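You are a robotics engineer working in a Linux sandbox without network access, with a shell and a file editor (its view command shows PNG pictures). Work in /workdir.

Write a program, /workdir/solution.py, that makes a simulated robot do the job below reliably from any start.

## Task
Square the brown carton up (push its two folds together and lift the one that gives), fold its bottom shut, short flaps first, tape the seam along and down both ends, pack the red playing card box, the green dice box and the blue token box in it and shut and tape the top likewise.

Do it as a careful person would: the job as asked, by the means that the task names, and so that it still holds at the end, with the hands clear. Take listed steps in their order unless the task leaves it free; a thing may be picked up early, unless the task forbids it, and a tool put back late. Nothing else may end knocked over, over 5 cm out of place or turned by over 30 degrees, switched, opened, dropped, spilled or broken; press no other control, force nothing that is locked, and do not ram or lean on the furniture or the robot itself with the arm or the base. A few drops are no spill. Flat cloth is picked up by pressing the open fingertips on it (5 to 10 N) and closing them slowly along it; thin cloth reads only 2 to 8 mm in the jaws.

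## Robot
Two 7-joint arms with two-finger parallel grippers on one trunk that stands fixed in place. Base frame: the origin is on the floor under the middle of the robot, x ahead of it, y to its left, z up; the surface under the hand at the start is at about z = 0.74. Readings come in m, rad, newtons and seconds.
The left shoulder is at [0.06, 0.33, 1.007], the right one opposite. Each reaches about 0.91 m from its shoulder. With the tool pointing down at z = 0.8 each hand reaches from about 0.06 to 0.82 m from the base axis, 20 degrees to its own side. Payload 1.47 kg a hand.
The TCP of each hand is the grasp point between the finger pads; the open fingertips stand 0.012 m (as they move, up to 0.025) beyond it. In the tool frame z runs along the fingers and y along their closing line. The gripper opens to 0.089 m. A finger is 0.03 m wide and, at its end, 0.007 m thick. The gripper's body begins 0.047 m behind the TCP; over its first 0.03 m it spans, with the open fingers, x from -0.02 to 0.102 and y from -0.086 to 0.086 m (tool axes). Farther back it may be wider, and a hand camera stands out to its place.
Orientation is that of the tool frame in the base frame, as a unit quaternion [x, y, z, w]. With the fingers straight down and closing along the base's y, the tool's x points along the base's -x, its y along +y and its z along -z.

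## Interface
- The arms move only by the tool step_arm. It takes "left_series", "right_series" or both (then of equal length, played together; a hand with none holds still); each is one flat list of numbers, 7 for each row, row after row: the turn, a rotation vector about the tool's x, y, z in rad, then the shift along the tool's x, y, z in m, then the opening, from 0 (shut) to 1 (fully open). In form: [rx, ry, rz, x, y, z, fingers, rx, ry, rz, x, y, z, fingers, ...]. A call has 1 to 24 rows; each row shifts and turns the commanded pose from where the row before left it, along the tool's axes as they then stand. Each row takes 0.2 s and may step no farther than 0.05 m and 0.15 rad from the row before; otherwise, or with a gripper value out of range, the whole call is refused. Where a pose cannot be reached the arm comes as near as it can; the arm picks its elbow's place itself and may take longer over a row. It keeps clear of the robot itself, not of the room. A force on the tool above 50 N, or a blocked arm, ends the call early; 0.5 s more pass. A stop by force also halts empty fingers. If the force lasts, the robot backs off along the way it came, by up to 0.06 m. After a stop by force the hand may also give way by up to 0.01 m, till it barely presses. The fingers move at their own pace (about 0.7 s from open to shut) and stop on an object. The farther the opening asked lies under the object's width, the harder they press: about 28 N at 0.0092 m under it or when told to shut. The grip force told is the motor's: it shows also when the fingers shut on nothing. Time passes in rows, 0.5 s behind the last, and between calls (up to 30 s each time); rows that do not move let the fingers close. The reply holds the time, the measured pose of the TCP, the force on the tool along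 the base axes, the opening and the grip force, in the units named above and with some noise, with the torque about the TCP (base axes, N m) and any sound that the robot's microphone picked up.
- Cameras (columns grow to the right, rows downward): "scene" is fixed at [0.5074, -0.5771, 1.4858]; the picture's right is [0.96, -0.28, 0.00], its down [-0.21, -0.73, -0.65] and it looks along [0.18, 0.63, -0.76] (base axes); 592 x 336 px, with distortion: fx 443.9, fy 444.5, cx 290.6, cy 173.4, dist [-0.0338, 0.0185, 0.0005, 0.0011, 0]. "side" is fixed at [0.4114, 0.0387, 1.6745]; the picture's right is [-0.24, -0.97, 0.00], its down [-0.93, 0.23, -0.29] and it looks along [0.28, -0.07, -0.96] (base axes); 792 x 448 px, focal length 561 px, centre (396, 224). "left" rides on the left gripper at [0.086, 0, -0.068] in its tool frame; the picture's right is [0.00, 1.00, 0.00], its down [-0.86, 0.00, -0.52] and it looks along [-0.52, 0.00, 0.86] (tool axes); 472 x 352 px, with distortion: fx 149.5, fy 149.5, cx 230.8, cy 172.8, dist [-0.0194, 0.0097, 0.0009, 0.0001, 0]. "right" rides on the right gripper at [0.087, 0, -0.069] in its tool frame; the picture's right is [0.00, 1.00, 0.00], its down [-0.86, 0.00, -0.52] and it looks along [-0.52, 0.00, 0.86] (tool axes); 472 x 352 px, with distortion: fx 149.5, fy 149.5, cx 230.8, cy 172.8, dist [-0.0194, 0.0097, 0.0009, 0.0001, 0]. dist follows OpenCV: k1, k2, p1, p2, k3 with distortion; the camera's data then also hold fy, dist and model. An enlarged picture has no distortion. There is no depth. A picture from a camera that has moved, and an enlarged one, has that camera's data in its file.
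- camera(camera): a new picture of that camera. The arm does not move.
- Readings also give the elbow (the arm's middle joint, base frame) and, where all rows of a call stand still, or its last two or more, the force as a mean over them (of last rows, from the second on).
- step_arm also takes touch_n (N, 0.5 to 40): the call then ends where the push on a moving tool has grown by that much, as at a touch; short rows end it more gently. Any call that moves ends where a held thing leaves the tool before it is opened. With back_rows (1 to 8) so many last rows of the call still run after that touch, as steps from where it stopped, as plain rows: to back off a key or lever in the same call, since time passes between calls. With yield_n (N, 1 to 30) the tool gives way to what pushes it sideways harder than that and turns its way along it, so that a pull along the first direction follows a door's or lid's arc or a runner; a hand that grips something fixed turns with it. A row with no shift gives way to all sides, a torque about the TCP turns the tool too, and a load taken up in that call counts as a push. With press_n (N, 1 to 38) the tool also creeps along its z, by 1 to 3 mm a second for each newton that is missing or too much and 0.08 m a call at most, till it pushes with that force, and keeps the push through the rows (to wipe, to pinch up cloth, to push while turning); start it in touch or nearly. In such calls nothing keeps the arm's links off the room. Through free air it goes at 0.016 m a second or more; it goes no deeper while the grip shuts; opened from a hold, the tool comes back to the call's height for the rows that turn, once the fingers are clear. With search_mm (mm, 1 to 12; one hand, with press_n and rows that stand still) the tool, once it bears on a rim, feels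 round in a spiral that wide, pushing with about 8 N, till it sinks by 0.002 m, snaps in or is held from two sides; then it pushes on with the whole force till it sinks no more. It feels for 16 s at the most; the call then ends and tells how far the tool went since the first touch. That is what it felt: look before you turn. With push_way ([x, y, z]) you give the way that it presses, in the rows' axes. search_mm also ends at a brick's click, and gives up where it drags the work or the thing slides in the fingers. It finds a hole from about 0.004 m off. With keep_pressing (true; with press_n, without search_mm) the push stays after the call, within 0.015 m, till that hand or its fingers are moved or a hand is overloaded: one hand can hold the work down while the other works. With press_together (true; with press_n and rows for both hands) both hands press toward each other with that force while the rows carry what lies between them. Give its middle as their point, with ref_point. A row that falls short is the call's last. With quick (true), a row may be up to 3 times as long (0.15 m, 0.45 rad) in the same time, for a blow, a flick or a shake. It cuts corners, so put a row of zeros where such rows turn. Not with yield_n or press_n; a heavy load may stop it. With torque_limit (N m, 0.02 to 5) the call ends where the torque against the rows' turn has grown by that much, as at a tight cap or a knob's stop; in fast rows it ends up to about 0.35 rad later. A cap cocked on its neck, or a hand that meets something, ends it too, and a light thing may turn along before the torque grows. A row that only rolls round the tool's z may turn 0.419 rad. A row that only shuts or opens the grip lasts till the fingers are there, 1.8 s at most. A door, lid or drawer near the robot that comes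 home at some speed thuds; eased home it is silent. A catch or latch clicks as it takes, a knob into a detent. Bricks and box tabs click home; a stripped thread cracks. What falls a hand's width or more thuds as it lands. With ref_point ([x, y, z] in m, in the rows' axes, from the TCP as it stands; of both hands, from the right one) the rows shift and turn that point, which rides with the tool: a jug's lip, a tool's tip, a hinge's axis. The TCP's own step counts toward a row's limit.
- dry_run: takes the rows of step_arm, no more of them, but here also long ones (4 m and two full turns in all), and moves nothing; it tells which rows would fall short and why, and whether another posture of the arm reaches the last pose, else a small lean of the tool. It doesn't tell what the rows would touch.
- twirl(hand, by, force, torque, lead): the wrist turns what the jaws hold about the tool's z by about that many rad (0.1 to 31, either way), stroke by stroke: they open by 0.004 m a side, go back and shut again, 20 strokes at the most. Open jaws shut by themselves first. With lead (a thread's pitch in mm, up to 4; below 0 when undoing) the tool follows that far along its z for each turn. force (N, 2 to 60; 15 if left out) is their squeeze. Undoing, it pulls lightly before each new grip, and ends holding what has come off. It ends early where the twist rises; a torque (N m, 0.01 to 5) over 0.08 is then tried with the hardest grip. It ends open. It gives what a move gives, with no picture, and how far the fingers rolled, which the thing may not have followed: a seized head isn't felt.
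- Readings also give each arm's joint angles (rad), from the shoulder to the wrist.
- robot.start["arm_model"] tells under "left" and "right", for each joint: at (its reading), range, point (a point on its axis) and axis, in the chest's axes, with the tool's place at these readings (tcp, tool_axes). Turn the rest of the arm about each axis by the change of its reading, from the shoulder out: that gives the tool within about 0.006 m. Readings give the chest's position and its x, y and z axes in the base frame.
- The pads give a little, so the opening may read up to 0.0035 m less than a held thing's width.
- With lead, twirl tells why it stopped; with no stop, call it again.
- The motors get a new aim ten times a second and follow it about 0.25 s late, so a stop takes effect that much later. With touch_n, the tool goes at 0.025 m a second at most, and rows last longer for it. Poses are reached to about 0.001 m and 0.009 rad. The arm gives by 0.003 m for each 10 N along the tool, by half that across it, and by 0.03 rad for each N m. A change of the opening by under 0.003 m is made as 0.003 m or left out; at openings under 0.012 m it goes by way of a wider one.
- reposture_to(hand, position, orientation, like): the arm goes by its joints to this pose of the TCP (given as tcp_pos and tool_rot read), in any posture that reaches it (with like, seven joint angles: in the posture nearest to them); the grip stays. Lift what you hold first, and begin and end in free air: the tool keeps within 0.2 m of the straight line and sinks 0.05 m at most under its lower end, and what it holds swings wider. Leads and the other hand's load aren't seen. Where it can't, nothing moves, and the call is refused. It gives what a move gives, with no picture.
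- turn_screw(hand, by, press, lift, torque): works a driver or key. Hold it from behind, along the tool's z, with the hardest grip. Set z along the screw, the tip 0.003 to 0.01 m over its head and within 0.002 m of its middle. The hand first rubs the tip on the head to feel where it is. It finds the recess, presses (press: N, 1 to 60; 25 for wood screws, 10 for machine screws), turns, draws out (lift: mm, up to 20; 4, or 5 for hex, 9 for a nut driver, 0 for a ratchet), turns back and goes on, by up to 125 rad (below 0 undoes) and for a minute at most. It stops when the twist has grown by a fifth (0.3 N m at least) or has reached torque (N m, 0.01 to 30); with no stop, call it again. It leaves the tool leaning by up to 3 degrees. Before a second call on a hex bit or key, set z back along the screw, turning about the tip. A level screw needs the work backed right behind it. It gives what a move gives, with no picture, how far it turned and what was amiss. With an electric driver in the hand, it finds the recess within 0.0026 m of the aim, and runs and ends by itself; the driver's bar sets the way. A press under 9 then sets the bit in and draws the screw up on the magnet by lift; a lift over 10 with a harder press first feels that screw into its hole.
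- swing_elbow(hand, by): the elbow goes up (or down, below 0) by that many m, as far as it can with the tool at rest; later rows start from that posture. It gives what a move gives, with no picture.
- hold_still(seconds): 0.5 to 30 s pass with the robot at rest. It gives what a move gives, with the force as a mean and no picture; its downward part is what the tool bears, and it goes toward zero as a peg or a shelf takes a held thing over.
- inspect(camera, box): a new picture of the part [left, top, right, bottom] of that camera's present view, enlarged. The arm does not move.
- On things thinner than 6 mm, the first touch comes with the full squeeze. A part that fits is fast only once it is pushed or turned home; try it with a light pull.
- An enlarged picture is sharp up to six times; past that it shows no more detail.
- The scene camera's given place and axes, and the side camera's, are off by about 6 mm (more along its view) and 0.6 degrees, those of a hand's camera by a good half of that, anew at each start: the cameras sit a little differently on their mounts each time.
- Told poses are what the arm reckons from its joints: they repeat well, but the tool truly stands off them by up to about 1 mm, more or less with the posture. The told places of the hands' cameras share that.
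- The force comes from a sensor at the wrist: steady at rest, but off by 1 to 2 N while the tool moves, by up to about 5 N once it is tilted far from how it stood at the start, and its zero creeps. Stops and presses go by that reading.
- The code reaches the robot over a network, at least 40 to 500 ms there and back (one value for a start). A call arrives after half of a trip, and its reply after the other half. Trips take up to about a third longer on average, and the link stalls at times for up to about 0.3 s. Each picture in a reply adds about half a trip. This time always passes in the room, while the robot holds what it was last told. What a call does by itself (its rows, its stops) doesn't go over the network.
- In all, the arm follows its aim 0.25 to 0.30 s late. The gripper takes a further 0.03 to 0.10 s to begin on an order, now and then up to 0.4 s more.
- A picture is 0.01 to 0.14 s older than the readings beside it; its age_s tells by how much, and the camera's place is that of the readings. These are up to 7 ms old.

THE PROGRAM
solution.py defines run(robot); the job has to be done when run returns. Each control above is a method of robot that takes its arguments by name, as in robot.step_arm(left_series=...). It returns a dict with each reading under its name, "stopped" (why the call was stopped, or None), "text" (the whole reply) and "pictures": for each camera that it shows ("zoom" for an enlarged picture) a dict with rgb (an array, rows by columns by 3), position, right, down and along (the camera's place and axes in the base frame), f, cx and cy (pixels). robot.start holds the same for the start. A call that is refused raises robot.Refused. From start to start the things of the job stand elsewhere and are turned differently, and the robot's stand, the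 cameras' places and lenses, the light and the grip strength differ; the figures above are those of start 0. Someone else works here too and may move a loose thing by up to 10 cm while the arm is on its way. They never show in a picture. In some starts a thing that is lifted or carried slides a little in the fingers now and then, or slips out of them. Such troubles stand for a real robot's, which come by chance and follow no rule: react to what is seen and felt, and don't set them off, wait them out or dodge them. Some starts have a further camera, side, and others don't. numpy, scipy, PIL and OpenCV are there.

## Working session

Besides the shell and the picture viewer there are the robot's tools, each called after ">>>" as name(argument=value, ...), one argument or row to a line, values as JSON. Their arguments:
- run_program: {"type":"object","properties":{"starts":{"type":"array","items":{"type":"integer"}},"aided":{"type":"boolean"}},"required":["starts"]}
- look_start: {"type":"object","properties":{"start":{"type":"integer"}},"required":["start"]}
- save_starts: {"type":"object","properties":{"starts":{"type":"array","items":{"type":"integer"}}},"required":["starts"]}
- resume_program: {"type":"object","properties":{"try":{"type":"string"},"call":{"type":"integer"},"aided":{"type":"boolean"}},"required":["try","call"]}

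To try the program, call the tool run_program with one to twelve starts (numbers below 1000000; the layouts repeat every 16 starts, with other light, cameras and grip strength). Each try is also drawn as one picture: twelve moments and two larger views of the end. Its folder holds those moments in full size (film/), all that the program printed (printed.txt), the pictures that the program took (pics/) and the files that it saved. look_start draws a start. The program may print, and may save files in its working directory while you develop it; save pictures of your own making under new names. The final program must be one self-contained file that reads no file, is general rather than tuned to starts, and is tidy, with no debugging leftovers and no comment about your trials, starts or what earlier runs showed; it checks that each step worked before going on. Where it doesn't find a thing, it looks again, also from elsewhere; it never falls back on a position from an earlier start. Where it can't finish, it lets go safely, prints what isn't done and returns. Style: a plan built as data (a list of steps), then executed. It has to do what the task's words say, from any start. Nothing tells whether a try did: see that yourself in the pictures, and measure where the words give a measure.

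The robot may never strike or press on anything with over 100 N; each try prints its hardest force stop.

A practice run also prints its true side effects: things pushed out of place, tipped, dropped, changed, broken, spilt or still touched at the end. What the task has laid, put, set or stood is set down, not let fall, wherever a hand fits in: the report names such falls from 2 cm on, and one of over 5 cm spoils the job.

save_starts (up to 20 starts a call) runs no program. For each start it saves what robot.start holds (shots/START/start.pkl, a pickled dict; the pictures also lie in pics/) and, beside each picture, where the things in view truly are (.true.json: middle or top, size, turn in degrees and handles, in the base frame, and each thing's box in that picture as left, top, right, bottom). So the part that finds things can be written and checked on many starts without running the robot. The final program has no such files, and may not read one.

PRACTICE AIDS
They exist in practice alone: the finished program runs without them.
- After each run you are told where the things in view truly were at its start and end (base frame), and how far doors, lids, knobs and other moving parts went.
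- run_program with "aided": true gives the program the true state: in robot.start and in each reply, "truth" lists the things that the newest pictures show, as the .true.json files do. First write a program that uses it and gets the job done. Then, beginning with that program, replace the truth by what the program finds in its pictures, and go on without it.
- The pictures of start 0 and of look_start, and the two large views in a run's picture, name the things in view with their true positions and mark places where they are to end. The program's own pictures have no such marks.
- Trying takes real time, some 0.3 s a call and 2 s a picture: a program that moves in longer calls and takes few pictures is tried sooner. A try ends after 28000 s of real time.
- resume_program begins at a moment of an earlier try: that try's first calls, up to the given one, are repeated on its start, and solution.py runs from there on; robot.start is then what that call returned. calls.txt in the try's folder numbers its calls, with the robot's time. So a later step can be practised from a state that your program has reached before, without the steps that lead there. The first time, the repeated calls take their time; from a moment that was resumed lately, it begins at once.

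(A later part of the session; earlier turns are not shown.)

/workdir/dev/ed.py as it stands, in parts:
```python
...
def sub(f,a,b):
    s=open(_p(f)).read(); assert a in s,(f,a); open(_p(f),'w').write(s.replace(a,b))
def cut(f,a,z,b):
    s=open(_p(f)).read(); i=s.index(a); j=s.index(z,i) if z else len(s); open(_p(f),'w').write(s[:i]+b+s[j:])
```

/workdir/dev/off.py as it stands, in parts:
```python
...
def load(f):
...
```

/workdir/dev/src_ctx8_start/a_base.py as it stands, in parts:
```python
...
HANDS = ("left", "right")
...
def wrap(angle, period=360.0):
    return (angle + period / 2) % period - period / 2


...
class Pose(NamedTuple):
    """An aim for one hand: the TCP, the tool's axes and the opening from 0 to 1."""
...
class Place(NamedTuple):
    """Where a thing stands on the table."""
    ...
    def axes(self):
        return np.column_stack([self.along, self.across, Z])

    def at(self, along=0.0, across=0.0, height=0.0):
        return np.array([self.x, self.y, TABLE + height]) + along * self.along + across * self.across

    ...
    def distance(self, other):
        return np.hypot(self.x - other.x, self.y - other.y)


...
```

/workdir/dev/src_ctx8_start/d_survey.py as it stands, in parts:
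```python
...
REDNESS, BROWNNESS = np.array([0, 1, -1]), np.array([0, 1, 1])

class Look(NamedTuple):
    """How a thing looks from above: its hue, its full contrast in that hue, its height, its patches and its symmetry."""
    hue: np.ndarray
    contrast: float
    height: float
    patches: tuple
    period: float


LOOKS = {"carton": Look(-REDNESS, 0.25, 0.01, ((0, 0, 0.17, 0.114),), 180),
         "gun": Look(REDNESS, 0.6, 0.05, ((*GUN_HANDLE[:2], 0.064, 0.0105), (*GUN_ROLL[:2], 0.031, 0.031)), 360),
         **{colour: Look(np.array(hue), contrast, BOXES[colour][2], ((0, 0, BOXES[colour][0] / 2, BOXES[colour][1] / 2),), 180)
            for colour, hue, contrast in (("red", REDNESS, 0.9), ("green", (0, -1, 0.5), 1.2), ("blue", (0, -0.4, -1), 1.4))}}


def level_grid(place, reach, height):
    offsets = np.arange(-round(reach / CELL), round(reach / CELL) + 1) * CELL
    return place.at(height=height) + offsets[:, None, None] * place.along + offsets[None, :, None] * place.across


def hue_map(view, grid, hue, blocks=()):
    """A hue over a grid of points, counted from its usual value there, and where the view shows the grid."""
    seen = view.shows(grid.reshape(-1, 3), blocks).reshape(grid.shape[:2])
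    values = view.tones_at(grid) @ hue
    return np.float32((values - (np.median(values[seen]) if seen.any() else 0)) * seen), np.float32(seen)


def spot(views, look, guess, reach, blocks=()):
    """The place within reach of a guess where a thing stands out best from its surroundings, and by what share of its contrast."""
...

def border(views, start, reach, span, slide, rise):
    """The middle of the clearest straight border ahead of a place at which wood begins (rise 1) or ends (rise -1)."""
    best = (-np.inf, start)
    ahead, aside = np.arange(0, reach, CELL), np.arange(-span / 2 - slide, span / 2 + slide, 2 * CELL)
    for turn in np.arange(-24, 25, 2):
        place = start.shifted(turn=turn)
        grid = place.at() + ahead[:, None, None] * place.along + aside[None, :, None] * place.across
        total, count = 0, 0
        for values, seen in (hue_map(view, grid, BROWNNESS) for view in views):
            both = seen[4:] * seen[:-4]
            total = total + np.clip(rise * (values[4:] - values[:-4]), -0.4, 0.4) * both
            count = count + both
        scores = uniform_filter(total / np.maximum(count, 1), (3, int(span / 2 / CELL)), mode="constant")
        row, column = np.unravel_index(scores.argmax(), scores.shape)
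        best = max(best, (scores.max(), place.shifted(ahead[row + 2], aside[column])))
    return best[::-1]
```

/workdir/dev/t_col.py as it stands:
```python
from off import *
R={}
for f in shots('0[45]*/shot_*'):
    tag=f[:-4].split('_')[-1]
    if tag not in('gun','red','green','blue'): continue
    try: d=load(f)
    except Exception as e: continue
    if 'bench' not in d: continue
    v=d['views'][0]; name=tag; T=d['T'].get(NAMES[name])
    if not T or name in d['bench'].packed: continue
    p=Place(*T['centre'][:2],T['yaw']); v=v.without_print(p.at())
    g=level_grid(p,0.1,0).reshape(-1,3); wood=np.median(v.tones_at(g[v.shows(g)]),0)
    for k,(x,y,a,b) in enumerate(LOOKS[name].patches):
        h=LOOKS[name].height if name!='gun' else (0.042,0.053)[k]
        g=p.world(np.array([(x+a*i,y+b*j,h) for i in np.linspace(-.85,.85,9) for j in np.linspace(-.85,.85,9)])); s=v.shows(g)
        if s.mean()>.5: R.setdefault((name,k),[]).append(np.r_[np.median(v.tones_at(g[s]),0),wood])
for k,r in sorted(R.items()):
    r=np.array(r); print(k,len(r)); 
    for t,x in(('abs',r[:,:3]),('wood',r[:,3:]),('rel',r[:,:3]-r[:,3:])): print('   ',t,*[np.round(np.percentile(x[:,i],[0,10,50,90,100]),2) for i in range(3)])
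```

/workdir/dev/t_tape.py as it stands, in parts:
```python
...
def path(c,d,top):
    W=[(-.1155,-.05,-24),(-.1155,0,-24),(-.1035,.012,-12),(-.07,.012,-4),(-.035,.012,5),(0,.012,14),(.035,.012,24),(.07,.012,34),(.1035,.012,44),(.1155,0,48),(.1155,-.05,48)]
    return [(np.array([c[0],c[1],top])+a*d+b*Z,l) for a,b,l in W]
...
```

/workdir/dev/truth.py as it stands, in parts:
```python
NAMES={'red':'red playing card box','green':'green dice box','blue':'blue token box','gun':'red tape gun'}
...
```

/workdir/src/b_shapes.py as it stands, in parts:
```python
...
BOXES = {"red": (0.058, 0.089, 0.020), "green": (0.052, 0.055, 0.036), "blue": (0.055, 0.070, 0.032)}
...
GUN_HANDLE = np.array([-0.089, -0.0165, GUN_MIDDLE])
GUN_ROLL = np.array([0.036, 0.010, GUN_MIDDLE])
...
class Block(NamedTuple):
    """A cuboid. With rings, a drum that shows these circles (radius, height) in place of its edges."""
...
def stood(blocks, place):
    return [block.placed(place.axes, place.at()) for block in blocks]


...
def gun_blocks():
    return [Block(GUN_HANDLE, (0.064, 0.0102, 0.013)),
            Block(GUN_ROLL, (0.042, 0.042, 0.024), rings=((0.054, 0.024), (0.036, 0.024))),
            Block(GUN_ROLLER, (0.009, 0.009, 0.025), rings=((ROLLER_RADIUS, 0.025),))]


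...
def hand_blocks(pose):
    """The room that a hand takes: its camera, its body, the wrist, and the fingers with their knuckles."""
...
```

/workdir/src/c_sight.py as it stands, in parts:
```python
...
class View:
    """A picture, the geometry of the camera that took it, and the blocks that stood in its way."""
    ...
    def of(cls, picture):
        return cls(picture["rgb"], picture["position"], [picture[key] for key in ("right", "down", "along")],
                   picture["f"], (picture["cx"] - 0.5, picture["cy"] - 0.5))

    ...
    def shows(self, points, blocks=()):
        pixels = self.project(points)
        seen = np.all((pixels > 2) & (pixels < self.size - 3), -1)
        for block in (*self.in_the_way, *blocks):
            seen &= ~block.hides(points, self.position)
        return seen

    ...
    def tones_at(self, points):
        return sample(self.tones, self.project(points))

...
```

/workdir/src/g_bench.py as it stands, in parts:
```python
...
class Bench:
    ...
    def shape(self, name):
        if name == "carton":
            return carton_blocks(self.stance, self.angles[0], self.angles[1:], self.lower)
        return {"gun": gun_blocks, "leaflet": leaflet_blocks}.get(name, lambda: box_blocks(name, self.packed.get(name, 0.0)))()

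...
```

```bash
cd /workdir/dev; sed -i 's/    g=level_grid(p,0.1,0).reshape(-1,3); wood=/    g=level_grid(p,0.1,0).reshape(-1,3)\n    if not v.shows(g).any(): continue\n    wood=/' t_col.py; python t_col.py; ls ../runs/055_start2/pics | head; cat ../runs/055_start2/pics/$(ls ../runs/055_start2/pics | grep json | sed -n 6p) | tr -d ' \n' | cut -c1-600; ls ../runs | tr '\n' ' '
```

```text
('blue', 0) 32
    abs [4.4  4.5  4.93 5.18 5.25] [-0.73 -0.62 -0.16 -0.08 -0.01] [-0.7  -0.67 -0.42 -0.26 -0.25]
    wood [4.42 4.47 4.68 4.84 4.95] [0.23 0.27 0.33 0.38 0.4 ] [0.19 0.24 0.3  0.33 0.35]
    rel [-0.12 -0.09  0.23  0.49  0.53] [-1.01 -0.95 -0.51 -0.38 -0.36] [-1.   -0.97 -0.72 -0.57 -0.55]
('green', 0) 39
    abs [4.35 4.47 4.88 5.27 5.47] [-0.97 -0.89 -0.57 -0.24  0.02] [0.13 0.19 0.44 0.66 0.75]
    wood [4.4  4.51 4.63 4.76 4.89] [0.24 0.28 0.32 0.37 0.42] [0.23 0.25 0.33 0.38 0.43]
    rel [-0.1   0.01  0.17  0.51  0.85] [-1.27 -1.26 -0.86 -0.58 -0.21] [-0.16 -0.12  0.11  0.32  0.33]
('gun', 0) 64
    abs [3.85 4.08 4.27 4.67 4.9 ] [0.66 0.72 0.96 1.04 1.41] [-0.02 -0.    0.09  0.18  0.37]
    wood [3.98 4.16 4.51 4.65 4.82] [0.27 0.28 0.33 0.41 0.7 ] [0.15 0.2  0.26 0.34 0.56]
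    rel [-0.48 -0.35 -0.19  0.06  0.35] [0.27 0.39 0.64 0.71 0.73] [-0.33 -0.24 -0.16 -0.13 -0.12]
('gun', 1) 65
    abs [3.97 4.26 4.73 4.87 5.04] [0.38 0.45 0.58 0.77 1.47] [-0.08 -0.05  0.03  0.09  0.41]
    wood [3.98 4.16 4.51 4.65 4.82] [0.27 0.28 0.33 0.41 0.7 ] [0.15 0.2  0.26 0.34 0.56]
    rel [-0.25  0.11  0.17  0.33  0.41] [0.09 0.14 0.25 0.37 0.78] [-0.32 -0.28 -0.24 -0.21 -0.15]
('red', 0) 43
    abs [4.   4.26 4.45 4.84 5.45] [0.17 0.81 1.13 1.44 1.56] [-0.07  0.03  0.11  0.25  0.4 ]
    wood [4.39 4.5  4.66 4.82 4.94] [0.28 0.3  0.32 0.36 0.42] [0.09 0.24 0.3  0.35 0.39]
    rel [-0.6  -0.45 -0.2   0.09  0.58] [-0.13  0.51  0.81  1.12  1.18] [-0.32 -0.25 -0.19 -0.06  0.01]
000_left.json
000_left.png
000_right.json
000_right.png
000_scene.json
000_scene.png
000_side.json
000_side.png
005_zoom.json
005_zoom.png
{"position":[0.4709,-0.6369,1.1802],"right":[-1.0,0.0013,0.0036],"down":[0.003,0.8555,0.5179],"along":[-0.0023,0.5179,-0.8555],"f":147.7,"cx":231.5,"cy":172.8,"age_s":0.064}
002_start15 003_start15 004_start15 005_start15 006_start9 007_start9 008_start9 009_start9 010_start9 011_start9 012_start9 013_start9 014_start9 015_start4 016_start4 017_start4 018_start4 019_start4 020_start9 021_start9 022_start9 023_start9 024_start9 025_start9 026_start9 027_start9 028_start9 029_start9 030_start9 031_start9 032_start9 033_start9 034_start9 035_start9 036_start9 037_start9 038_start0 038_start13 039_start16 039_start17 039_start18 039_start19 039_start20 039_start21 039_start22 039_start23 040_start9 041_start9 042_start9 043_start9 044_start9 045_start9 046_start9 047_start9 048_start9 049_start9 050_start9 051_start0 051_start12 051_start13 051_start7 052_start0 052_start12 052_start13 052_start7 053_start0 053_start12 053_start15 053_start2 054_start2 055_start15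 055_start2 055_start25 055_start8 
```

```bash
cd /workdir/dev; cat ed.py; sed -n 1,24p ../runs/055_start2/calls.txt | cut -c1-120; ls ../runs/055_start2/pics | sed -n 9,44p | grep png | tr '\n' ' '; ls ../runs/039_start17/pics | grep png | tr '\n' ' '; grep -n "spot(\|hue_map(" ../src/*.py | cut -c1-200; python - <<'E'
import json
d=json.load(open('/workdir/shots/1/pics/000_scene.true.json')); print(type(d), str(d)[:500])
E
```

```text
def _p(f): return '/workdir/src/'+f+('' if f.endswith('.py') else '.py')
def sub(f,a,b):
    s=open(_p(f)).read(); assert a in s,(f,a); open(_p(f),'w').write(s.replace(a,b))
def cut(f,a,z,b):
    s=open(_p(f)).read(); i=s.index(a); j=s.index(z,i) if z else len(s); open(_p(f),'w').write(s[:i]+b+s[j:])
1 1.0 s step_arm
2 6.4 s step_arm
3 10.2 s step_arm
4 10.2 s inspect
5 10.3 s inspect
6 14.9 s step_arm
7 14.9 s inspect
8 15.2 s inspect
9 17.3 s step_arm
10 17.4 s inspect
11 17.7 s inspect
12 20.0 s step_arm
13 20.1 s inspect
14 20.4 s inspect
15 21.6 s step_arm
16 25.2 s step_arm
17 25.2 s inspect
18 25.3 s inspect
19 29.5 s inspect
20 31.3 s inspect
21 32.9 s inspect
22 34.5 s inspect
23 40.3 s step_arm
24 40.4 s inspect
005_zoom.png 006_zoom.png 009_zoom.png 010_zoom.png 012_zoom.png 013_zoom.png 016_zoom.png 017_zoom.png 021_zoom.png 022_zoom.png 023_zoom.png 024_zoom.png 026_zoom.png 027_zoom.png 030_zoom.png 031_zoom.png 033_zoom.png 034_zoom.png ../src/d_survey.py:29:def hue_map(view, grid, hue, blocks=()):
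../src/d_survey.py:36:def spot(views, look, guess, reach, blocks=()):
../src/d_survey.py:40:    maps = [hue_map(view, grid, look.hue, blocks) for view in views]
../src/d_survey.py:68:        for values, seen in (hue_map(view, grid, BROWNNESS) for view in views):
../src/g_bench.py:76:            place, contrast = spot(views, look, self.places[name], reach, self.blocks(*{"gun", "red"} - {name, *self.packed}))
../src/g_bench.py:107:                self.places[name] = spot(views, LOOKS[name], Place(0.55, -0.25, 0), 0.65, self.blocks(*{"gun"} - {name}))[0]
../src/i_flat.py:10:        place, contrast = spot(views, LOOKS["carton"], Place(0.55, -0.2, 0), 0.35)
<class 'dict'> {'time_s': 0.0, 'things': [{'name': 'brown carton', 'centre': [0.522, -0.137, 0.742], 'size': [0.2, 0.091, 0.004], 'yaw': -77.0, 'tilt': 0, 'foot_top_z': [0.74, 0.743]}, {'name': 'red playing card box', 'centre': [0.492, 0.044, 0.75], 'size': [0.058, 0.089, 0.02], 'yaw': 119.0, 'tilt': 0, 'foot_top_z': [0.74, 0.76], 'box': [258, 135, 303, 164]}, {'name': 'brown carton inside', 'top': [0.483, -0.146, 0.813], 'size': [0.188, 0.128], 'yaw': -77.0}, {'name': 'green dice box', 'centre': [0.603, 0.045ls: cannot access '../runs/039_start17/pics': No such file or directory
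```

```bash
cd /workdir/dev; cp -r ../src src_ctx9_start; cat > seeks.py <<'E'
"""spot on overview pictures of earlier runs and on start pictures"""
from off import *
import json,os
def hview(f,hands=True):
    j=json.load(open(f[:-4]+'.json')); j['rgb']=cv2.imread(f)[...,::-1]; v=View.of(j)
    A=np.array([[0,1,0],[-.856,0,-.517],[-.517,0,.856]]); rot=v.axes.T@A
    v.pose=Pose(v.position-rot@[.086,0,-.068],rot,1.0); return v
def truth(L):
    T={}
    for f in glob.glob(f'/workdir/shots/{L}/pics/*.true.json'):
        T.update({t['name']:t for t in json.load(open(f))['things']})
    return {k:Place(*T[n]['centre'][:2],T[n]['yaw']) for k,n in NAMES.items() if n in T}
sets=[]
for r in sorted(glob.glob('/workdir/runs/*')):
    V=[]
    for f in sorted(glob.glob(r+'/pics/*_zoom.png'))[:2]:
        v=hview(f)
        if abs(v.position[2]-1.18)<.01 and v.focal<160: V.append(v)
    if len(V)==2: sets.append((os.path.basename(r),int(r.split('start')[1])%16,V))
if 's' in sys.argv:
    for d in sorted(glob.glob('/workdir/shots/*'),key=lambda d:int(os.path.basename(d))): L=int(os.path.basename(d)); sets.append((f'start{L}',L%16,[hview(f'{d}/pics/000_{h}.png') for h in HANDS]))
for tag,L,V in sets:
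    for v in V: v.in_the_way=[b for w in V for b in hand_blocks(w.pose)[1:]]
    T=truth(L); row=[]
    for name in('gun','red','green','blue'):
        if name not in T: continue
        p,c=spot(V,LOOKS[name],Place(0.55,-0.25,0),0.65,[] if name=='gun' else stood(gun_blocks(),T['gun']))
        p2,c2=spot(V,LOOKS[name],Place(0.55,-0.25,0),0.65,([] if name=='gun' else stood(gun_blocks(),T['gun']))+[Block(T[name].at(height=.03),(.2,.08,.03) if name=='gun' else (.05,.06,.03),T[name].axes)])
        e=1e3*p.distance(T[name]); row.append('%s %.2f/%.2f %3d%s'%(name[:2],c,c2,e,'!' if e>20 else ' '))
    print('%-12s'%tag,*row)
E
python seeks.py s
```

```text
040_start9   gu 0.70/0.34   6  re 0.50/0.15   3  gr 0.35/0.14   3  bl 0.33/0.16   4 
042_start9   gu 0.69/0.34   6  re 0.48/0.16   3  gr 0.35/0.14   3  bl 0.34/0.16   4 
047_start9   gu 0.70/0.33   6  re 0.49/0.15   3  gr 0.35/0.14   3  bl 0.33/0.16   4 Traceback (most recent call last):
  File "/workdir/dev/seeks.py", line 27, in <module>
    p,c=spot(V,LOOKS[name],Place(0.55,-0.25,0),0.65,[] if name=='gun' else stood(gun_blocks(),T['gun']))
                                                                                              ~^^^^^^^
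KeyError: 'gun'
```

```bash
cd /workdir/dev; grep -n "gun" fake.py | head -8 | cut -c1-250; python - <<'E'
import glob,json
for L in range(16):
    T={}
    for f in glob.glob(f'/workdir/shots/{L}/pics/*.true.json'): T.update({t['name']:t for t in json.load(open(f))['things']})
    print(L,[k for k in T if 'gun' in k], end='; ')
E
```

```text
47:    l=L[n]; b=Bench(Rig(Fake())); b.front=Place(*l['front']); b.places={k:Place(*l[k]) for k in('leaflet','gun','carton',*BOXES)}
74:        if b.rig.holding[h]=='gun':
75:            g=on_gun(Place(0,0,0)); gp=(edge_points(stood(gun_blocks(),Place(0,0,0)),.02)-g.pos)@g.rot@e['pose'].rot.T+e['pose'].pos; pts=np.r_[pts,gp]
76:            if 'repost' in e['w']: flag('guncarton',e,clearance(gp,b.blocks('carton')),.04); flag('gunlow',e,gp[:,2].min()-TABLE,.12)
79:            if k in b.packed or k==b.rig.holding[h] or k=='gun' and 'gun' in e['w'] or k in cur.arguments or 'slide_box' in e['w'] and k in BOXES: continue
80:            if k=='carton' and not any(w in e['w'] for w in('repost','approach','stand_by','gun')) or k=='carton' and 'rise' in e['w']: continue
0 []; 1 ['red tape gun']; 2 []; 3 ['red tape gun']; 4 ['red tape gun']; 5 ['red tape gun']; 6 []; 7 ['red tape gun']; 8 []; 9 ['red tape gun']; 10 []; 11 []; 12 []; 13 ['red tape gun']; 14 []; 15 []; 
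```

```bash
cd /workdir/dev; sed -n 1,8p fake.py | cut -c1-200; grep -n "^L=\|L=json\|L=pickle" fake.py | cut -c1-200
```

```text
"""kinematic dry run: python fake.py layouts [v] [stop=n]"""
from off import *
import traceback
L=pickle.load(open('/workdir/dev/layouts.pkl','rb'))
START=pickle.load(open('/workdir/shots/9/start.pkl','rb'))
WEIGHT=np.ones(7); LOGS=[]; VERB='v' in sys.argv
class Fake:
    class Refused(Exception): pass
4:L=pickle.load(open('/workdir/dev/layouts.pkl','rb'))
```

```bash
cd /workdir/dev; python - <<'E'
from ed import *
s=open('seeks.py').read()
i=s.index('def truth'); j=s.index('sets=[]')
s=s[:i]+"LL=pickle.load(open('layouts.pkl','rb'))\ndef truth(L): return {k:Place(*LL[L][k]) for k in(*NAMES,'carton')}\n"+s[j:]
s=s.replace("    print('%-12s'%tag,*row)","    p,c=spot(V,LOOKS['carton'],Place(0.55,-0.2,0),0.35); print('%-12s'%tag,*row,'ca %.2f %d %d'%(c,1e3*p.distance(T['carton']),wrap(p.yaw-T['carton'].yaw,180)))")
s=s.replace("    if len(V)==2: sets","    if len(V)==2 and not any(x[0][4:]==os.path.basename(r)[4:] for x in sets): sets")
open('seeks.py','w').write(s)
E
python seeks.py > /tmp/old.txt &
sleep 5; python - <<'E'
from ed import *
cut('d_survey','class Look','def level_grid','''class Look(NamedTuple):
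    """How a thing looks from above: the hues that it has more of than the table, by how much, its height, patches and symmetry."""
    hues: tuple
    contrast: float
    height: float
    patches: tuple
    period: float


LOOKS = {"carton": Look([-REDNESS], 0.25, 0.01, [(0, 0, 0.17, 0.114)], 180),
         "gun": Look([REDNESS, (0, 2, 0)], 0.6, 0.045, [(*GUN_HANDLE[:2], 0.064, 0.0105), (*GUN_ROLL[:2], 0.031, 0.031)], 360),
         **{colour: Look(hues, contrast, BOXES[colour][2], [(0, 0, BOXES[colour][0] / 2, BOXES[colour][1] / 2)], 180)
            for colour, hues, contrast in (("red", [REDNESS, (0, 2, 0)], 0.9), ("green", [-REDNESS, (0, -1, 0)], 0.9),
                                           ("blue", [(0, -0.4, -1), (0, 0, -1.4)], 1.4))}}


''')
cut('d_survey','def hue_map','def border','''def hue_map(view, grid, hues, blocks=()):
    """The least of some hues over a grid of points, each counted from its usual value there, and where the view shows the grid."""
    seen = view.shows(grid.reshape(-1, 3), blocks).reshape(grid.shape[:2])
    values = view.tones_at(grid) @ np.transpose(hues)
    return np.float32((values - (np.median(values[seen], 0) if seen.any() else 0)).min(-1) * seen), np.float32(seen)


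def standing_out(maps, inside, around):
    """For each point of some hue maps, by how much a patch there exceeds its surroundings, as far as both are seen."""
    kernels = [np.float32(part / part.sum()) for part in (inside, around)]
    total, count = 0, 0
    for values, seen in maps:
        (inner, inner_seen), (outer, outer_seen) = (
            [cv2.filter2D(image, -1, kernel, borderType=cv2.BORDER_CONSTANT) for image in (values, seen)] for kernel in kernels)
        weight = np.minimum(inner_seen, outer_seen) ** 2
        total = total + weight * (inner / (inner_seen + 1e-3) - outer / (outer_seen + 1e-3))
        count = count + weight
    return np.maximum(total / np.maximum(count, 0.8), 0)


def spot(views, look, guess, reach, blocks=()):
    """The place within reach of a guess where all of a thing's patches stand out best, and by what share of its contrast."""
    size = max(np.hypot(abs(x) + a, abs(y) + b) for x, y, a, b in look.patches) + 0.02
    grid = level_grid(guess._replace(yaw=0), reach + size, look.height)
    maps = [hue_map(view, grid, look.hues, blocks) for view in views]
    maps = [(np.clip(values / look.contrast, 0, 1), seen) for values, seen in maps]
    within = np.linalg.norm(grid - guess.at(height=look.height), axis=-1) < reach + 0.02
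    best = (0, guess)
    for yaw in np.arange(0, look.period, 10):
        local = Place(0, 0, yaw).local(level_grid(Place(0, 0, 0), size, 0))
        outside = np.array([np.maximum(abs(local[..., 0] - x) - a, abs(local[..., 1] - y) - b) for x, y, a, b in look.patches])
        around = (outside.min(0) > 0.003) & (outside.min(0) < 0.02)
        scores = np.prod([standing_out(maps, part < 0, around) for part in outside], 0) ** (1 / len(outside)) * within
        if scores.max() > best[0]:
            best = scores.max(), Place(*grid.reshape(-1, 3)[scores.argmax(), :2], yaw)
    return best[::-1]


''')
sub('d_survey','hue_map(view, grid, BROWNNESS)','hue_map(view, grid, [BROWNNESS])')
E
python seeks.py s > /tmp/new.txt; wait; cat /tmp/old.txt; echo; cat /tmp/new.txt; sed -n 5,32p ../src/i_flat.py
```

```text
Still running in the background as job /tmp/bash_jobs.1000/983fd0031abd (pid 5419).
```

```bash
cd /workdir; cat /tmp/old.txt; echo; cat /tmp/new.txt; cat src/j_fold.py; awk '$1>=84 && $1<=138' runs/055_start15/log.txt | grep -v "stand_by\|approach" | sed 's/ sw[-0-9]* q\[[^]]*\]//g' | cut -c1-170
```

```text
040_start9   gu 0.70/0.34   6  re 0.50/0.15   3  gr 0.35/0.14   3  bl 0.33/0.16   4  ca 0.37 0 -3
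051_start0   gu 0.82/0.34   5  re 0.48/0.11   7  gr 0.54/0.16   9  bl 0.34/0.18  11  ca 0.37 5 5
051_start12  gu 0.71/0.29  53! re 0.54/0.19   3  gr 0.33/0.15   1  bl 0.33/0.18   4  ca 0.37 2 3
051_start13  gu 0.77/0.30   5  re 0.51/0.16   4  gr 0.51/0.11   1  bl 0.36/0.18   4  ca 0.32 1 1
051_start7   gu 0.75/0.34   1  re 0.54/0.15   1  gr 0.37/0.14   7  bl 0.30/0.14  11  ca 0.34 4 4
053_start15  gu 0.52/0.29   2  re 0.34/0.27   6  gr 0.37/0.17   3  bl 0.34/0.25   2  ca 0.30 8 5
053_start2   gu 0.68/0.23  16  re 0.28/0.28 614! gr 0.21/0.21 323! bl 0.36/0.19  12  ca 0.41 6 1
055_start25  gu 0.63/0.30   7  re 0.48/0.15   3  gr 0.32/0.17   5  bl 0.29/0.18   1  ca 0.39 5 -3
055_start8   gu 0.66/0.18   4  re 0.34/0.20   2  gr 0.26/0.10  20! bl 0.26/0.16   5  ca 0.32 2 1



# ---------------------------------------------------------------------------- steps: rolling and folding

# From stance to stance: where the hands clamp (toward the robot, up) and how far the right fingers are spread.
CLAMPS = {("lying", "on flaps"): (0.015, 0.032, 0.55), ("on flaps", "lying"): (0.04, 0.015, 0.35),
          ("lying", "upright"): (0.023, 0.03, 0.35)}


def roll(bench, stance):
    """Clamps the carton between both hands and sets it on the work place in a stance, rolling it away from the robot."""
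    rig, start = bench.rig, bench.view_carton()
    goal, low, high, turn = work_place(bench), MIDDLE[bench.stance], MIDDLE[stance], 90 * (stance != bench.stance)
    *hold, spread = CLAMPS.get((bench.stance, stance), (0, 0.012, 0.35))
    carry = 0.045 if crowding(bench, WORK_ROOM[:1], 0.005)(start.toward(goal, 0.5)) else 0.012

    def hands(share, lift, gap, grip=spread):
        height = low * cos(turn * share) + high * sin(turn * share) + lift
        return clamping(start.toward(goal, share), height, turn * share, hold, gap, grip)

    def set_down(share):
        rig.move(step=0.004, rest=1, **hands(share, 0, gap))
        rig.move(step=0.004, **hands(share, 0, 0.004, spread + 0.1))
        away = clamping(start.toward(goal, share), (low, high)[share] + 0.1, 60 * share, hold, 0.06)
        rig.move(step=0.02, **series([hands(share, 0, 0.025), away]))

    rig.approach(**series([hands(0, bench.top - low + 0.07, 0.06), hands(0, 0, 0), *(hands(part / 6, carry, 0) for part in range(7))]))
    rig.move(**hands(0, 0.07, 0.05))
    rig.settle(*HANDS)
    bench.confirm("carton")
    rig.move(step=0.025, rest=2, **hands(0, 0, 0.015))
    rig.tare(*HANDS)
    gap = rig.bear(partial(hands, 0, 0), -0.004, 8 + 2 * len(bench.packed), -0.016).mean()
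    way = [hands(share, carry, gap) for share in np.linspace(0, 1, 13)]
    try:
        rig.move(step=0.02, **series(way))
    except Failure:
        reached = np.argmin([np.linalg.norm(pair["right"].pos - rig.aim["right"].pos) for pair in way])
        rig.move(step=0.02, **series(way[reached::-1]))
        set_down(0)
        raise
    set_down(1)
    bench.doubts = [(goal, *bench.state[1:])]
    bench.state = (goal, stance, (90, 0, 0, 0, 0), 90) if stance == "lying" else (goal, stance, bench.angles, bench.lower)
    bench.view_carton(choices={WALLS: np.arange(74, 107, 4)})
    if bench.stance != stance:
        raise Failure("the carton has not rolled over")
    if abs(bench.angles[WALLS] - 90) > 4 + bench.attempt:
        raise Failure("the carton does not stand square")


def bend_flaps(bench, flaps, poses, goals, rest):
    """Bends two opposite flaps to their goals and eases them back to where they should rest. Returns their folds.

    At first the fingers wipe toward the hinges, which presses the light carton down so that it does not slide.
    """
    rig, any_fold = bench.rig, dict.fromkeys(flaps, np.arange(-80, max(rest, 10) + 41, 4))
    hands = partial(poses, bench.view_carton(choices=any_fold), bench.stance)
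    start, goals, way = bench.angles[list(flaps)], np.broadcast_to(goals, 2), np.sign(rest)
    upright = way * np.maximum(way * start, 0)
    rig.approach(**series([raised(hands(start, 0.01, 0.06), 0.08), hands(goals / 2), hands(goals)]))
    rig.move(rest=2, **hands(start, 0.01, 0.06))
    bending = [hands(folds, 0, np.interp(abs(folds - upright).min(), (0, 40), (0.06, 0.04)))
               for folds in np.linspace(upright, goals, abs(goals).max() // 10)]
    if rig.move(step=0.006, rest=1, touch=24, **series(bending)):
        raise Failure("a flap is blocked")
    rig.move(step=0.012, **series([hands(folds) for folds in np.linspace(goals, rest - 15 * way, 8)[1:]]))
    bench.angles[list(flaps)] = rest
    bench.view_carton(choices=any_fold)
    return bench.angles[list(flaps)]


def fold_short_flaps(bench):
    """Bends both short flaps far in, so that they spring back to level. One that has stayed too high is bent farther."""
    goals = np.where(bench.angles[[LEFT, RIGHT]] > 88, 155, min(168 + 4 * bench.attempt, 178))
    if bend_flaps(bench, (LEFT, RIGHT), on_short_flaps, goals, 90).min() < 85 - bench.attempt / 2:
        raise Failure("a short flap has sprung back too far")


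def fold_long_flaps(bench):
    """Folds both long flaps down; they spring back half way. If they have not gone down, the short ones were too high."""
    if bench.attempt:
        bench.view_carton(choices=dict.fromkeys((NEAR, FAR), np.arange(-80, 80, 4)))
        if bench.angles[[NEAR, FAR]].max() < 20:
            fold_short_flaps(bench)
    if bend_flaps(bench, (NEAR, FAR), on_long_flaps, 92, 42).min() < 25:
        raise Failure("a long flap is not folded")


def spread_flaps(bench):
    """Bends the long flaps outward to make room for a hand."""
    if bend_flaps(bench, (NEAR, FAR), partial(on_long_flaps, face=-1, tilt=20), -110, -56).max() > -42:
        raise Failure("a long flap is still in the way")
84 t150 roll L F[-0.2 -0.1  0.7] w0.0/22 e0.3 R F[ 0.  -0.3  0.4] w48.7/0 e0.9 
85 t152 roll>bear L F[1.4 5.5 1.6] w0.0/22 e5.7 R F[-1.5 -4.6  0.9] w49.2/1 e3.9 
86 t153 roll>bear L F[1.2 6.5 1.8] w0.0/23 e7.2 R F[-1.9 -5.6  1. ] w49.2/1 e4.6 
87 t154 roll>bear L F[1.6 7.3 2. ] w0.0/22 e7.7 R F[-1.7 -6.5  1. ] w49.2/2 e5.2 
88 t160 roll L F[0.1 7.2 0. ] w0.0/22 e6.1 R F[ 0.5 -7.  -1.1] w49.2/1 e5.5 
89 t161 roll L F[-0.6  7.1  0.1] w0.0/23 e6.2 R F[ 1.  -6.7 -1.1] w49.2/1 e5.3 
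90 t164 roll>set_down L F[-0.5  7.9  2. ] w0.0/22 e6.5 R F[ 1.6 -7.3  1.7] w49.7/2 e5.5 
91 t166 roll>set_down L F[ 0.1 -0.6  0. ] w0.0/23 e0.7 R F[ 0.4  0.4 -0.8] w57.6/0 e0.5 
92 t168 roll>set_down L F[ 0.1 -0.7 -0.1] w0.0/22 e0.5 R F[ 0.2  0.2 -0.5] w31.7/0 e0.8 
96 FIT lying n2 at [  0.54   -0.189 -86.589] sup 0.38 {0: 86} ERR 29.6 -3.2 -2.0 z 42.8 | walls 88 flaps [0, 0, 0, 0] 1.9s
96 FIT on flaps n2 at [  0.511  -0.188 -85.309] sup 0.62 {0: 86} ERR 0.6 -1.6 -0.7 z -0.2 | walls 88 flaps [0, 0, 0, 0] 2.2s
96 TROUBLE Failure('the carton does not stand square') roll:1463
97 t178 let_go>let_go>back_off L F[-0.1  0.  -0.5] w88.8/0 e0.6 R F[ 0.3  0.1 -0.6] w88.8/0 e1.2 
98 t179 let_go>let_go>back_off L F[ 0.3  0.2 -0.5] w88.8/0 e0.8 R F[ 0.3  0.1 -0.3] w88.8/0 e1.2 
101 FIT on flaps n2 at [  0.511  -0.188 -85.373] sup 0.64 {} ERR 0.6 -1.6 -0.8 z -0.2 | walls 88 flaps [0, 0, 0, 0] 0.4s
103 t187 roll L F[ 0.2 -0.5  0.8] w0.0/22 e0.5 R F[ 0.2  0.1 -0.1] w30.7/0 e1.1 
105 FIT on flaps n2 at [  0.512  -0.186 -85.03 ] sup 0.60 {} ERR 1.7 -0.2 -0.5 z -0.2 | walls 88 flaps [0, 0, 0, 0] 0.4s
106 t190 roll L F[-0.1 -0.4  0.2] w0.0/23 e0.3 R F[ 0.2  0.  -0.5] w30.7/0 e1.1 
107 t192 roll>bear L F[-0.4  4.9 -0.1] w0.0/23 e3.3 R F[ 0.  -4.9  1.5] w30.7/1 e4.6 
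108 t193 roll>bear L F[-1.   6.   0.6] w0.0/23 e4.7 R F[ 0.8 -6.6  0.6] w30.7/1 e5.7 
109 t194 roll>bear L F[-1.1  7.6  0.9] w0.0/22 e5.2 R F[ 1.2 -7.7  1.1] w30.7/0 e6.3 
110 t198 roll L F[-0.7  7.3 -0.9] w0.0/23 e5.0 R F[ 0.8 -7.1  0. ] w30.7/0 e5.9 
111 t199 roll>set_down L F[-1.   7.6  1.4] w0.0/22 e4.3 R F[ 0.7 -6.8 -0.1] w30.7/1 e6.8 
112 t200 roll>set_down L F[0.  0.2 0.1] w0.0/23 e1.0 R F[-0.1  0.2  0.3] w40.1/0 e0.6 
113 t203 roll>set_down L F[ 0.3  0.1 -0.1] w0.0/23 e1.5 R F[0.1 0.4 0.1] w30.7/0 e1.1 
117 FIT on flaps n2 at [  0.513  -0.187 -84.   ] sup 0.63 {0: 84} ERR 0.7 -1.1 -0.9 z -0.2 | walls 87 flaps [0, 0, 0, 0] 2.1s
117 FIT on flaps n2 at [  0.513  -0.187 -84.   ] sup 0.63 {0: 84} ERR 0.7 -1.1 -0.9 z -0.2 | walls 87 flaps [0, 0, 0, 0] 2.0s
117 TROUBLE Failure('the carton does not stand square') roll:1463
118 t212 let_go>let_go>back_off L F[ 0.5  0.4 -0.5] w88.8/0 e0.8 R F[-0.1 -0.1  0.1] w88.8/0 e0.9 
119 t213 let_go>let_go>back_off L F[ 0.1  0.4 -1.1] w88.8/0 e0.6 R F[-0.1  0.1  0. ] w88.8/0 e0.6 
122 FIT on flaps n2 at [  0.513  -0.188 -84.044] sup 0.63 {} ERR 0.5 -1.7 -0.9 z -0.2 | walls 87 flaps [0, 0, 0, 0] 0.4s
124 t222 roll L F[-0.1  0.   0.1] w0.0/23 e0.7 R F[0.1 0.1 0.3] w30.5/0 e0.9 
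126 FIT on flaps n2 at [  0.514  -0.186 -83.642] sup 0.59 {} ERR 1.7 0.2 -0.5 z -0.2 | walls 87 flaps [0, 0, 0, 0] 0.4s
127 t224 roll L F[-0.2  0.4 -0.2] w0.0/22 e1.2 R F[-0.1  0.1  0.3] w30.5/0 e0.3 
128 t227 roll>bear L F[-0.9  4.3  1. ] w0.0/23 e4.2 R F[ 1.1 -4.8 -0.3] w30.7/1 e3.8 
129 t228 roll>bear L F[-1.1  6.   0.7] w0.0/23 e4.9 R F[ 1.3 -6.5 -0.3] w30.7/0 e5.4 
130 t229 roll>bear L F[-1.8  7.3  2. ] w0.0/22 e5.5 R F[ 1.4 -7.5 -0.1] w30.7/1 e6.1 
131 t232 roll L F[-0.7  7.4 -1. ] w0.0/22 e5.5 R F[ 1.3 -7.7 -0.1] w30.7/0 e6.0 
132 t234 roll>set_down L F[-0.8  7.5  0.3] w0.0/22 e5.7 R F[ 1.2 -7.9 -0.1] w30.7/0 e5.9 
133 t235 roll>set_down L F[ 0.5 -0.5  0.1] w0.0/23 e0.9 R F[ 0.3 -0.1 -0.1] w39.6/0 e0.8 
134 t238 roll>set_down L F[ 0.3 -0.6  0.2] w0.0/23 e1.1 R F[ 0.3 -0.1 -0.5] w30.7/0 e1.2 
138 FIT on flaps n2 at [  0.513  -0.187 -84.318] sup 0.63 {0: 84} ERR 0.5 -1.2 -1.0 z -0.2 | walls 87 flaps [0, 0, 0, 0] 2.1s
138 FIT on flaps n2 at [  0.513  -0.187 -84.318] sup 0.63 {0: 84} ERR 0.5 -1.2 -1.0 z -0.2 | walls 87 flaps [0, 0, 0, 0] 2.1s
138 ===== 6 fold the bottom's short flaps
```

```bash
cd /workdir; for r in runs/05[1-5]_*; do echo -n "$r: "; grep "FIT .*{0:" $r/log.txt | grep -v "sup 0.[34]" | sed 's/.*FIT \([a-z]*\).*{0: \([0-9]*\)}.*walls \([0-9]*\).*/\1 \2\/\3/' | tr '\n' ';'; echo; done; cat /tmp/new.txt; cat src/f_paths.py
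```

```text
runs/051_start0: lying 82/82;
runs/051_start12: lying 82/82;
runs/051_start13: lying 81/82;
runs/051_start7: lying 82/82;
runs/052_start0: lying 82/82;on 88/88;
runs/052_start12: lying 3/2;lying 3/2;
runs/052_start13: lying 81/82;on 89/89;
runs/052_start7: lying 81/81;on 90/90;
runs/053_start0: lying 81/82;on 89/88;lying 89/90;upright 90/90;
runs/053_start12: lying 82/81;on 91/90;lying 89/92;upright 88/92;
runs/053_start15: lying 81/82;on 86/88;lying 89/91;upright 87/91;
runs/053_start2: lying 81/82;on 87/87;
runs/054_start2: 
runs/055_start15: lying 80/81;on 86/88;on 84/87;on 84/87;on 84/87;on 84/87;
runs/055_start2: lying 82/82;on 87/88;lying 90/90;upright 90/90;
runs/055_start25: lying 81/81;on 89/89;lying 90/90;upright 90/90;
runs/055_start8: lying 83/82;on 89/89;lying 89/92;upright 88/92;


# ---------------------------------------------------------------------------- poses at the carton

def series(pairs):
    """Pairs of poses, one after the other, as a list for each hand."""
    return {hand: [pair[hand] for pair in pairs] for hand in HANDS}


def raised(pair, by):
    return {hand: pose.moved(by * Z) for hand, pose in pair.items()}


def over_end(place, hand, tilt):
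    """A hand that leans out over its end of the carton, its camera on the right."""
    return leaning(SIDE[hand] * place.along, tilt, place.along)


def beside(place, height):
    """Both hands open above the carton's ends, their cameras looking at it."""
    return {"left": Pose(place.at(-0.17, -0.04, height), leaning(-place.along, 15, heading(35)), 1.0),
            "right": Pose(place.at(0.15, 0, height), leaning(place.along, 15), 1.0)}


def fingering(arm, point, gap):
    """Shut fingertips on top of a point, the hand leaning toward its shoulder as far as reach demands."""
    back = (arm.shoulder - point) * (1, 1, 0)
    tilt = np.interp(np.linalg.norm(back), (0.55, 0.7, 0.86), (0, 18, 50))
    return touching(point, Z, leaning(unit(back), tilt, SIDE[arm.hand] * np.cross(Z, back)), 0.0, gap)


def on_flat(rig, flat, spots, gap):
    points = {hand: flat.at(along, 0, np.interp(along, (-0.17, -0.03), (0.007, 0.012))) for hand, along in zip(HANDS, spots)}
    return {hand: fingering(rig.arms[hand], point, gap) for hand, point in points.items()}


def at_fold(base, hand, along, height, tilt):
    """The inner corner of the shut fingertips at a point, measured from the middle of the wall that lies on the table."""
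    rot = leaning(SIDE[hand] * base.along, tilt)
    return Pose(base.at(along, 0, height) - rot @ (-0.015, 0, tip_length(0)), rot, 0.0)


def on_folds(base, square, gaps):
    """The left hand behind the fold that stays and the right hand on the one that rises, with the walls opened to an angle."""
    tilt, (left, right) = np.interp(square, (45, 90), (5, 27)), np.broadcast_to(gaps, 2)
    rise = max(WIDTH * sin(square) + np.interp(square, (30, 90, 120), (0.0015, -0.0015, 0.0015)), 0.006)
    return {"left": at_fold(base, "left", -LENGTH / 2 - 1.2 * left, 0.033 * sin(tilt) - 0.0008, tilt),
            "right": at_fold(base, "right", LENGTH / 2 + WIDTH * cos(square) + 0.9 * right, rise, np.interp(square, (22, 75), (8, 0)))}


def clamping(place, height, rolled, hold, gap, grip=0.35):
    """Both hands on the carton's ends, `hold` (toward the robot, up) off its middle, its top rolled away by an angle.

    The right hand turns the carton with its spread fingers; one corner of the left fingertips is the pivot.
    """
    spin = turn_matrix(-np.radians(rolled) * place.along)
    middle = place.at(height=height) + spin @ (hold[1] * Z - hold[0] * place.across)
    wrist = spin @ (Z * cos(45) - place.across * sin(45))
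    return {"left": touching(middle - END * place.along, -place.along, leaning(-place.along, 42, heading(place.yaw + 130)), 0.0, gap),
            "right": touching(middle + END * place.along, place.along, tool_axes(-place.along * cos(51) - wrist * sin(51), -wrist), grip, gap)}


def on_flap(hinge, out, fold, reach, rot, gap, face=1):
    """Shut fingertips on the outer face (or the inner one, -1) of a flap that is folded in by an angle."""
    if fold * face < 0:  # it leans toward the fingers and meets them with its edge
        fold, reach, gap = 0, reach - 1.2 * FLAP * (1 - cos(fold)), gap + FLAP * abs(sin(fold))
    return touching(hinge + reach * (Z * cos(fold) - out * sin(fold)), face * (out * cos(fold) + Z * sin(fold)),
                    rot, 0.0, BOARD / 2 + gap)


def on_short_flaps(place, stance, folds, gap=0.0, reach=0.04):
    return {hand: on_flap(place.at(side * (END - BOARD / 2), 0, MIDDLE[stance] + SHORT_HINGE), side * place.along,
                          fold, reach, over_end(place, hand, np.interp(fold, (130, 178), (20, 3.5))), gap)
            for (hand, side), fold in zip(SIDE.items(), np.broadcast_to(folds, 2))}


def on_long_flaps(place, stance, folds, gap=0.0, reach=0.04, face=1, tilt=32):
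    """The left hand on the near flap and the right hand on the far one."""
    return {hand: on_flap(place.at(0.018 * side, side * (FLANK - BOARD / 2), MIDDLE[stance] + LONG_HINGE), side * place.across,
                          fold, reach, over_end(place, hand, tilt), gap, face)
            for (hand, side), fold in zip(SIDE.items(), np.broadcast_to(folds, 2))}


def on_lid(place, stance, along, across, bearing, tilt, grip, gap):
    """The left hand's fingertips on the shut flaps, the wrist tilted to the left and turned to the far side by a bearing."""
    return touching(place.at(along, across, MIDDLE[stance] + LID), Z, leaning(heading(place.yaw + 180 - bearing), tilt, Z), grip, gap)


def on_gun(place, lift=0.0, grip=0.55):
    """The right hand on the handle of the lying gun, tilted so that the handle's tail bears against its body."""
    return Pose(place.at(-0.055, GUN_HANDLE[1], GUN_MIDDLE + 0.0025 + lift), leaning(-place.along, 46, place.along), grip)


def carrying(held, origin, axes):
    """The hand's pose that gives a held thing an origin and axes."""
    rot = axes @ held.rot.T
    return Pose(origin - rot @ held.pos, rot, held.grip)


def taping(place, stance, held, along, height, lean, facing=0.0, push=0.0):
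    """The right hand with the gun's roller at a point over the lid, the handle leaning the way it goes, to the left.

    The pose allows for the arm's give under a push on a surface that faces up (0), right (90) or left (-90).
    """
    nose = -Z * cos(lean) + place.along * sin(lean)
    axes = np.column_stack([nose, np.cross(nose, place.across), -place.across])
    force = -push * (Z * cos(facing) + place.along * sin(facing))
    swing = place.along * cos(lean - 10) + Z * sin(lean - 10)
    give = force * (0.0008, 0.0008, 0.0004) + 0.0012 * swing * (swing @ force)
    return carrying(held, place.at(along, 0, MIDDLE[stance] + LID + height) + give - axes @ GUN_ROLLER, axes)


GUN_GRASP = on_gun(Place(0, 0, 0))
GUN_HELD = Pose((TABLE * Z - GUN_GRASP.pos) @ GUN_GRASP.rot, GUN_GRASP.rot.T, 0.0)


def gun_way(gun, carton, stance):
    """From above the gun's place to beside the carton: the hand rolls half round, which turns the gun nose down."""
    ready = taping(carton.shifted(END + 0.12, 0, -20), stance, GUN_HELD, 0, 0.05, 5)
    lifted = on_gun(gun, ready.pos[2] - TABLE - 0.12)
    lean = turn_vector(ready.rot @ turn_matrix(np.pi * Z) @ lifted.rot.T)
    return [Pose(lifted.pos + share * (ready.pos - lifted.pos), turn_matrix(share * lean) @ lifted.rot @ turn_matrix(-share * np.pi * Z), 0.0)
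            for share in np.linspace(0, 1, 9)]


class Grasp(NamedTuple):
    """How a hand holds a box: which way its fingers close, its tilt about that line, how far off the middle, and its turn in the carton."""
    hand: str
    turn: float
    tilt: float
    offset: float
    turn_inside: float

    def pose(self, colour, place, lift=0.0, margin=0.0):
        """The hand at a box that stands `lift` above the table, with a margin between each finger and the box."""
        place, size = place.shifted(turn=self.turn), BOXES[colour]
        grip = min((size[int(self.turn) // 90 % 2] + 2 * margin) / FULL_OPENING, 1.0)
        rot = leaning(place.across, self.tilt)
        tips = place.at(0, self.offset, lift + max(size[2] - 0.016, 0.005 + 0.015 * abs(sin(self.tilt))))
        return Pose(tips - rot[:, 2] * tip_length(0.63), rot, grip)


SEAM_HOLD = (-0.06, 0.0, 0, 36)      # along, across, bearing and tilt of the left hand: on both flaps,
SIDE_HOLD = (-0.062, 0.061, 25, 50)  # and out of the gun's waygrep: runs/054_start2/log.txt: No such file or directory
```

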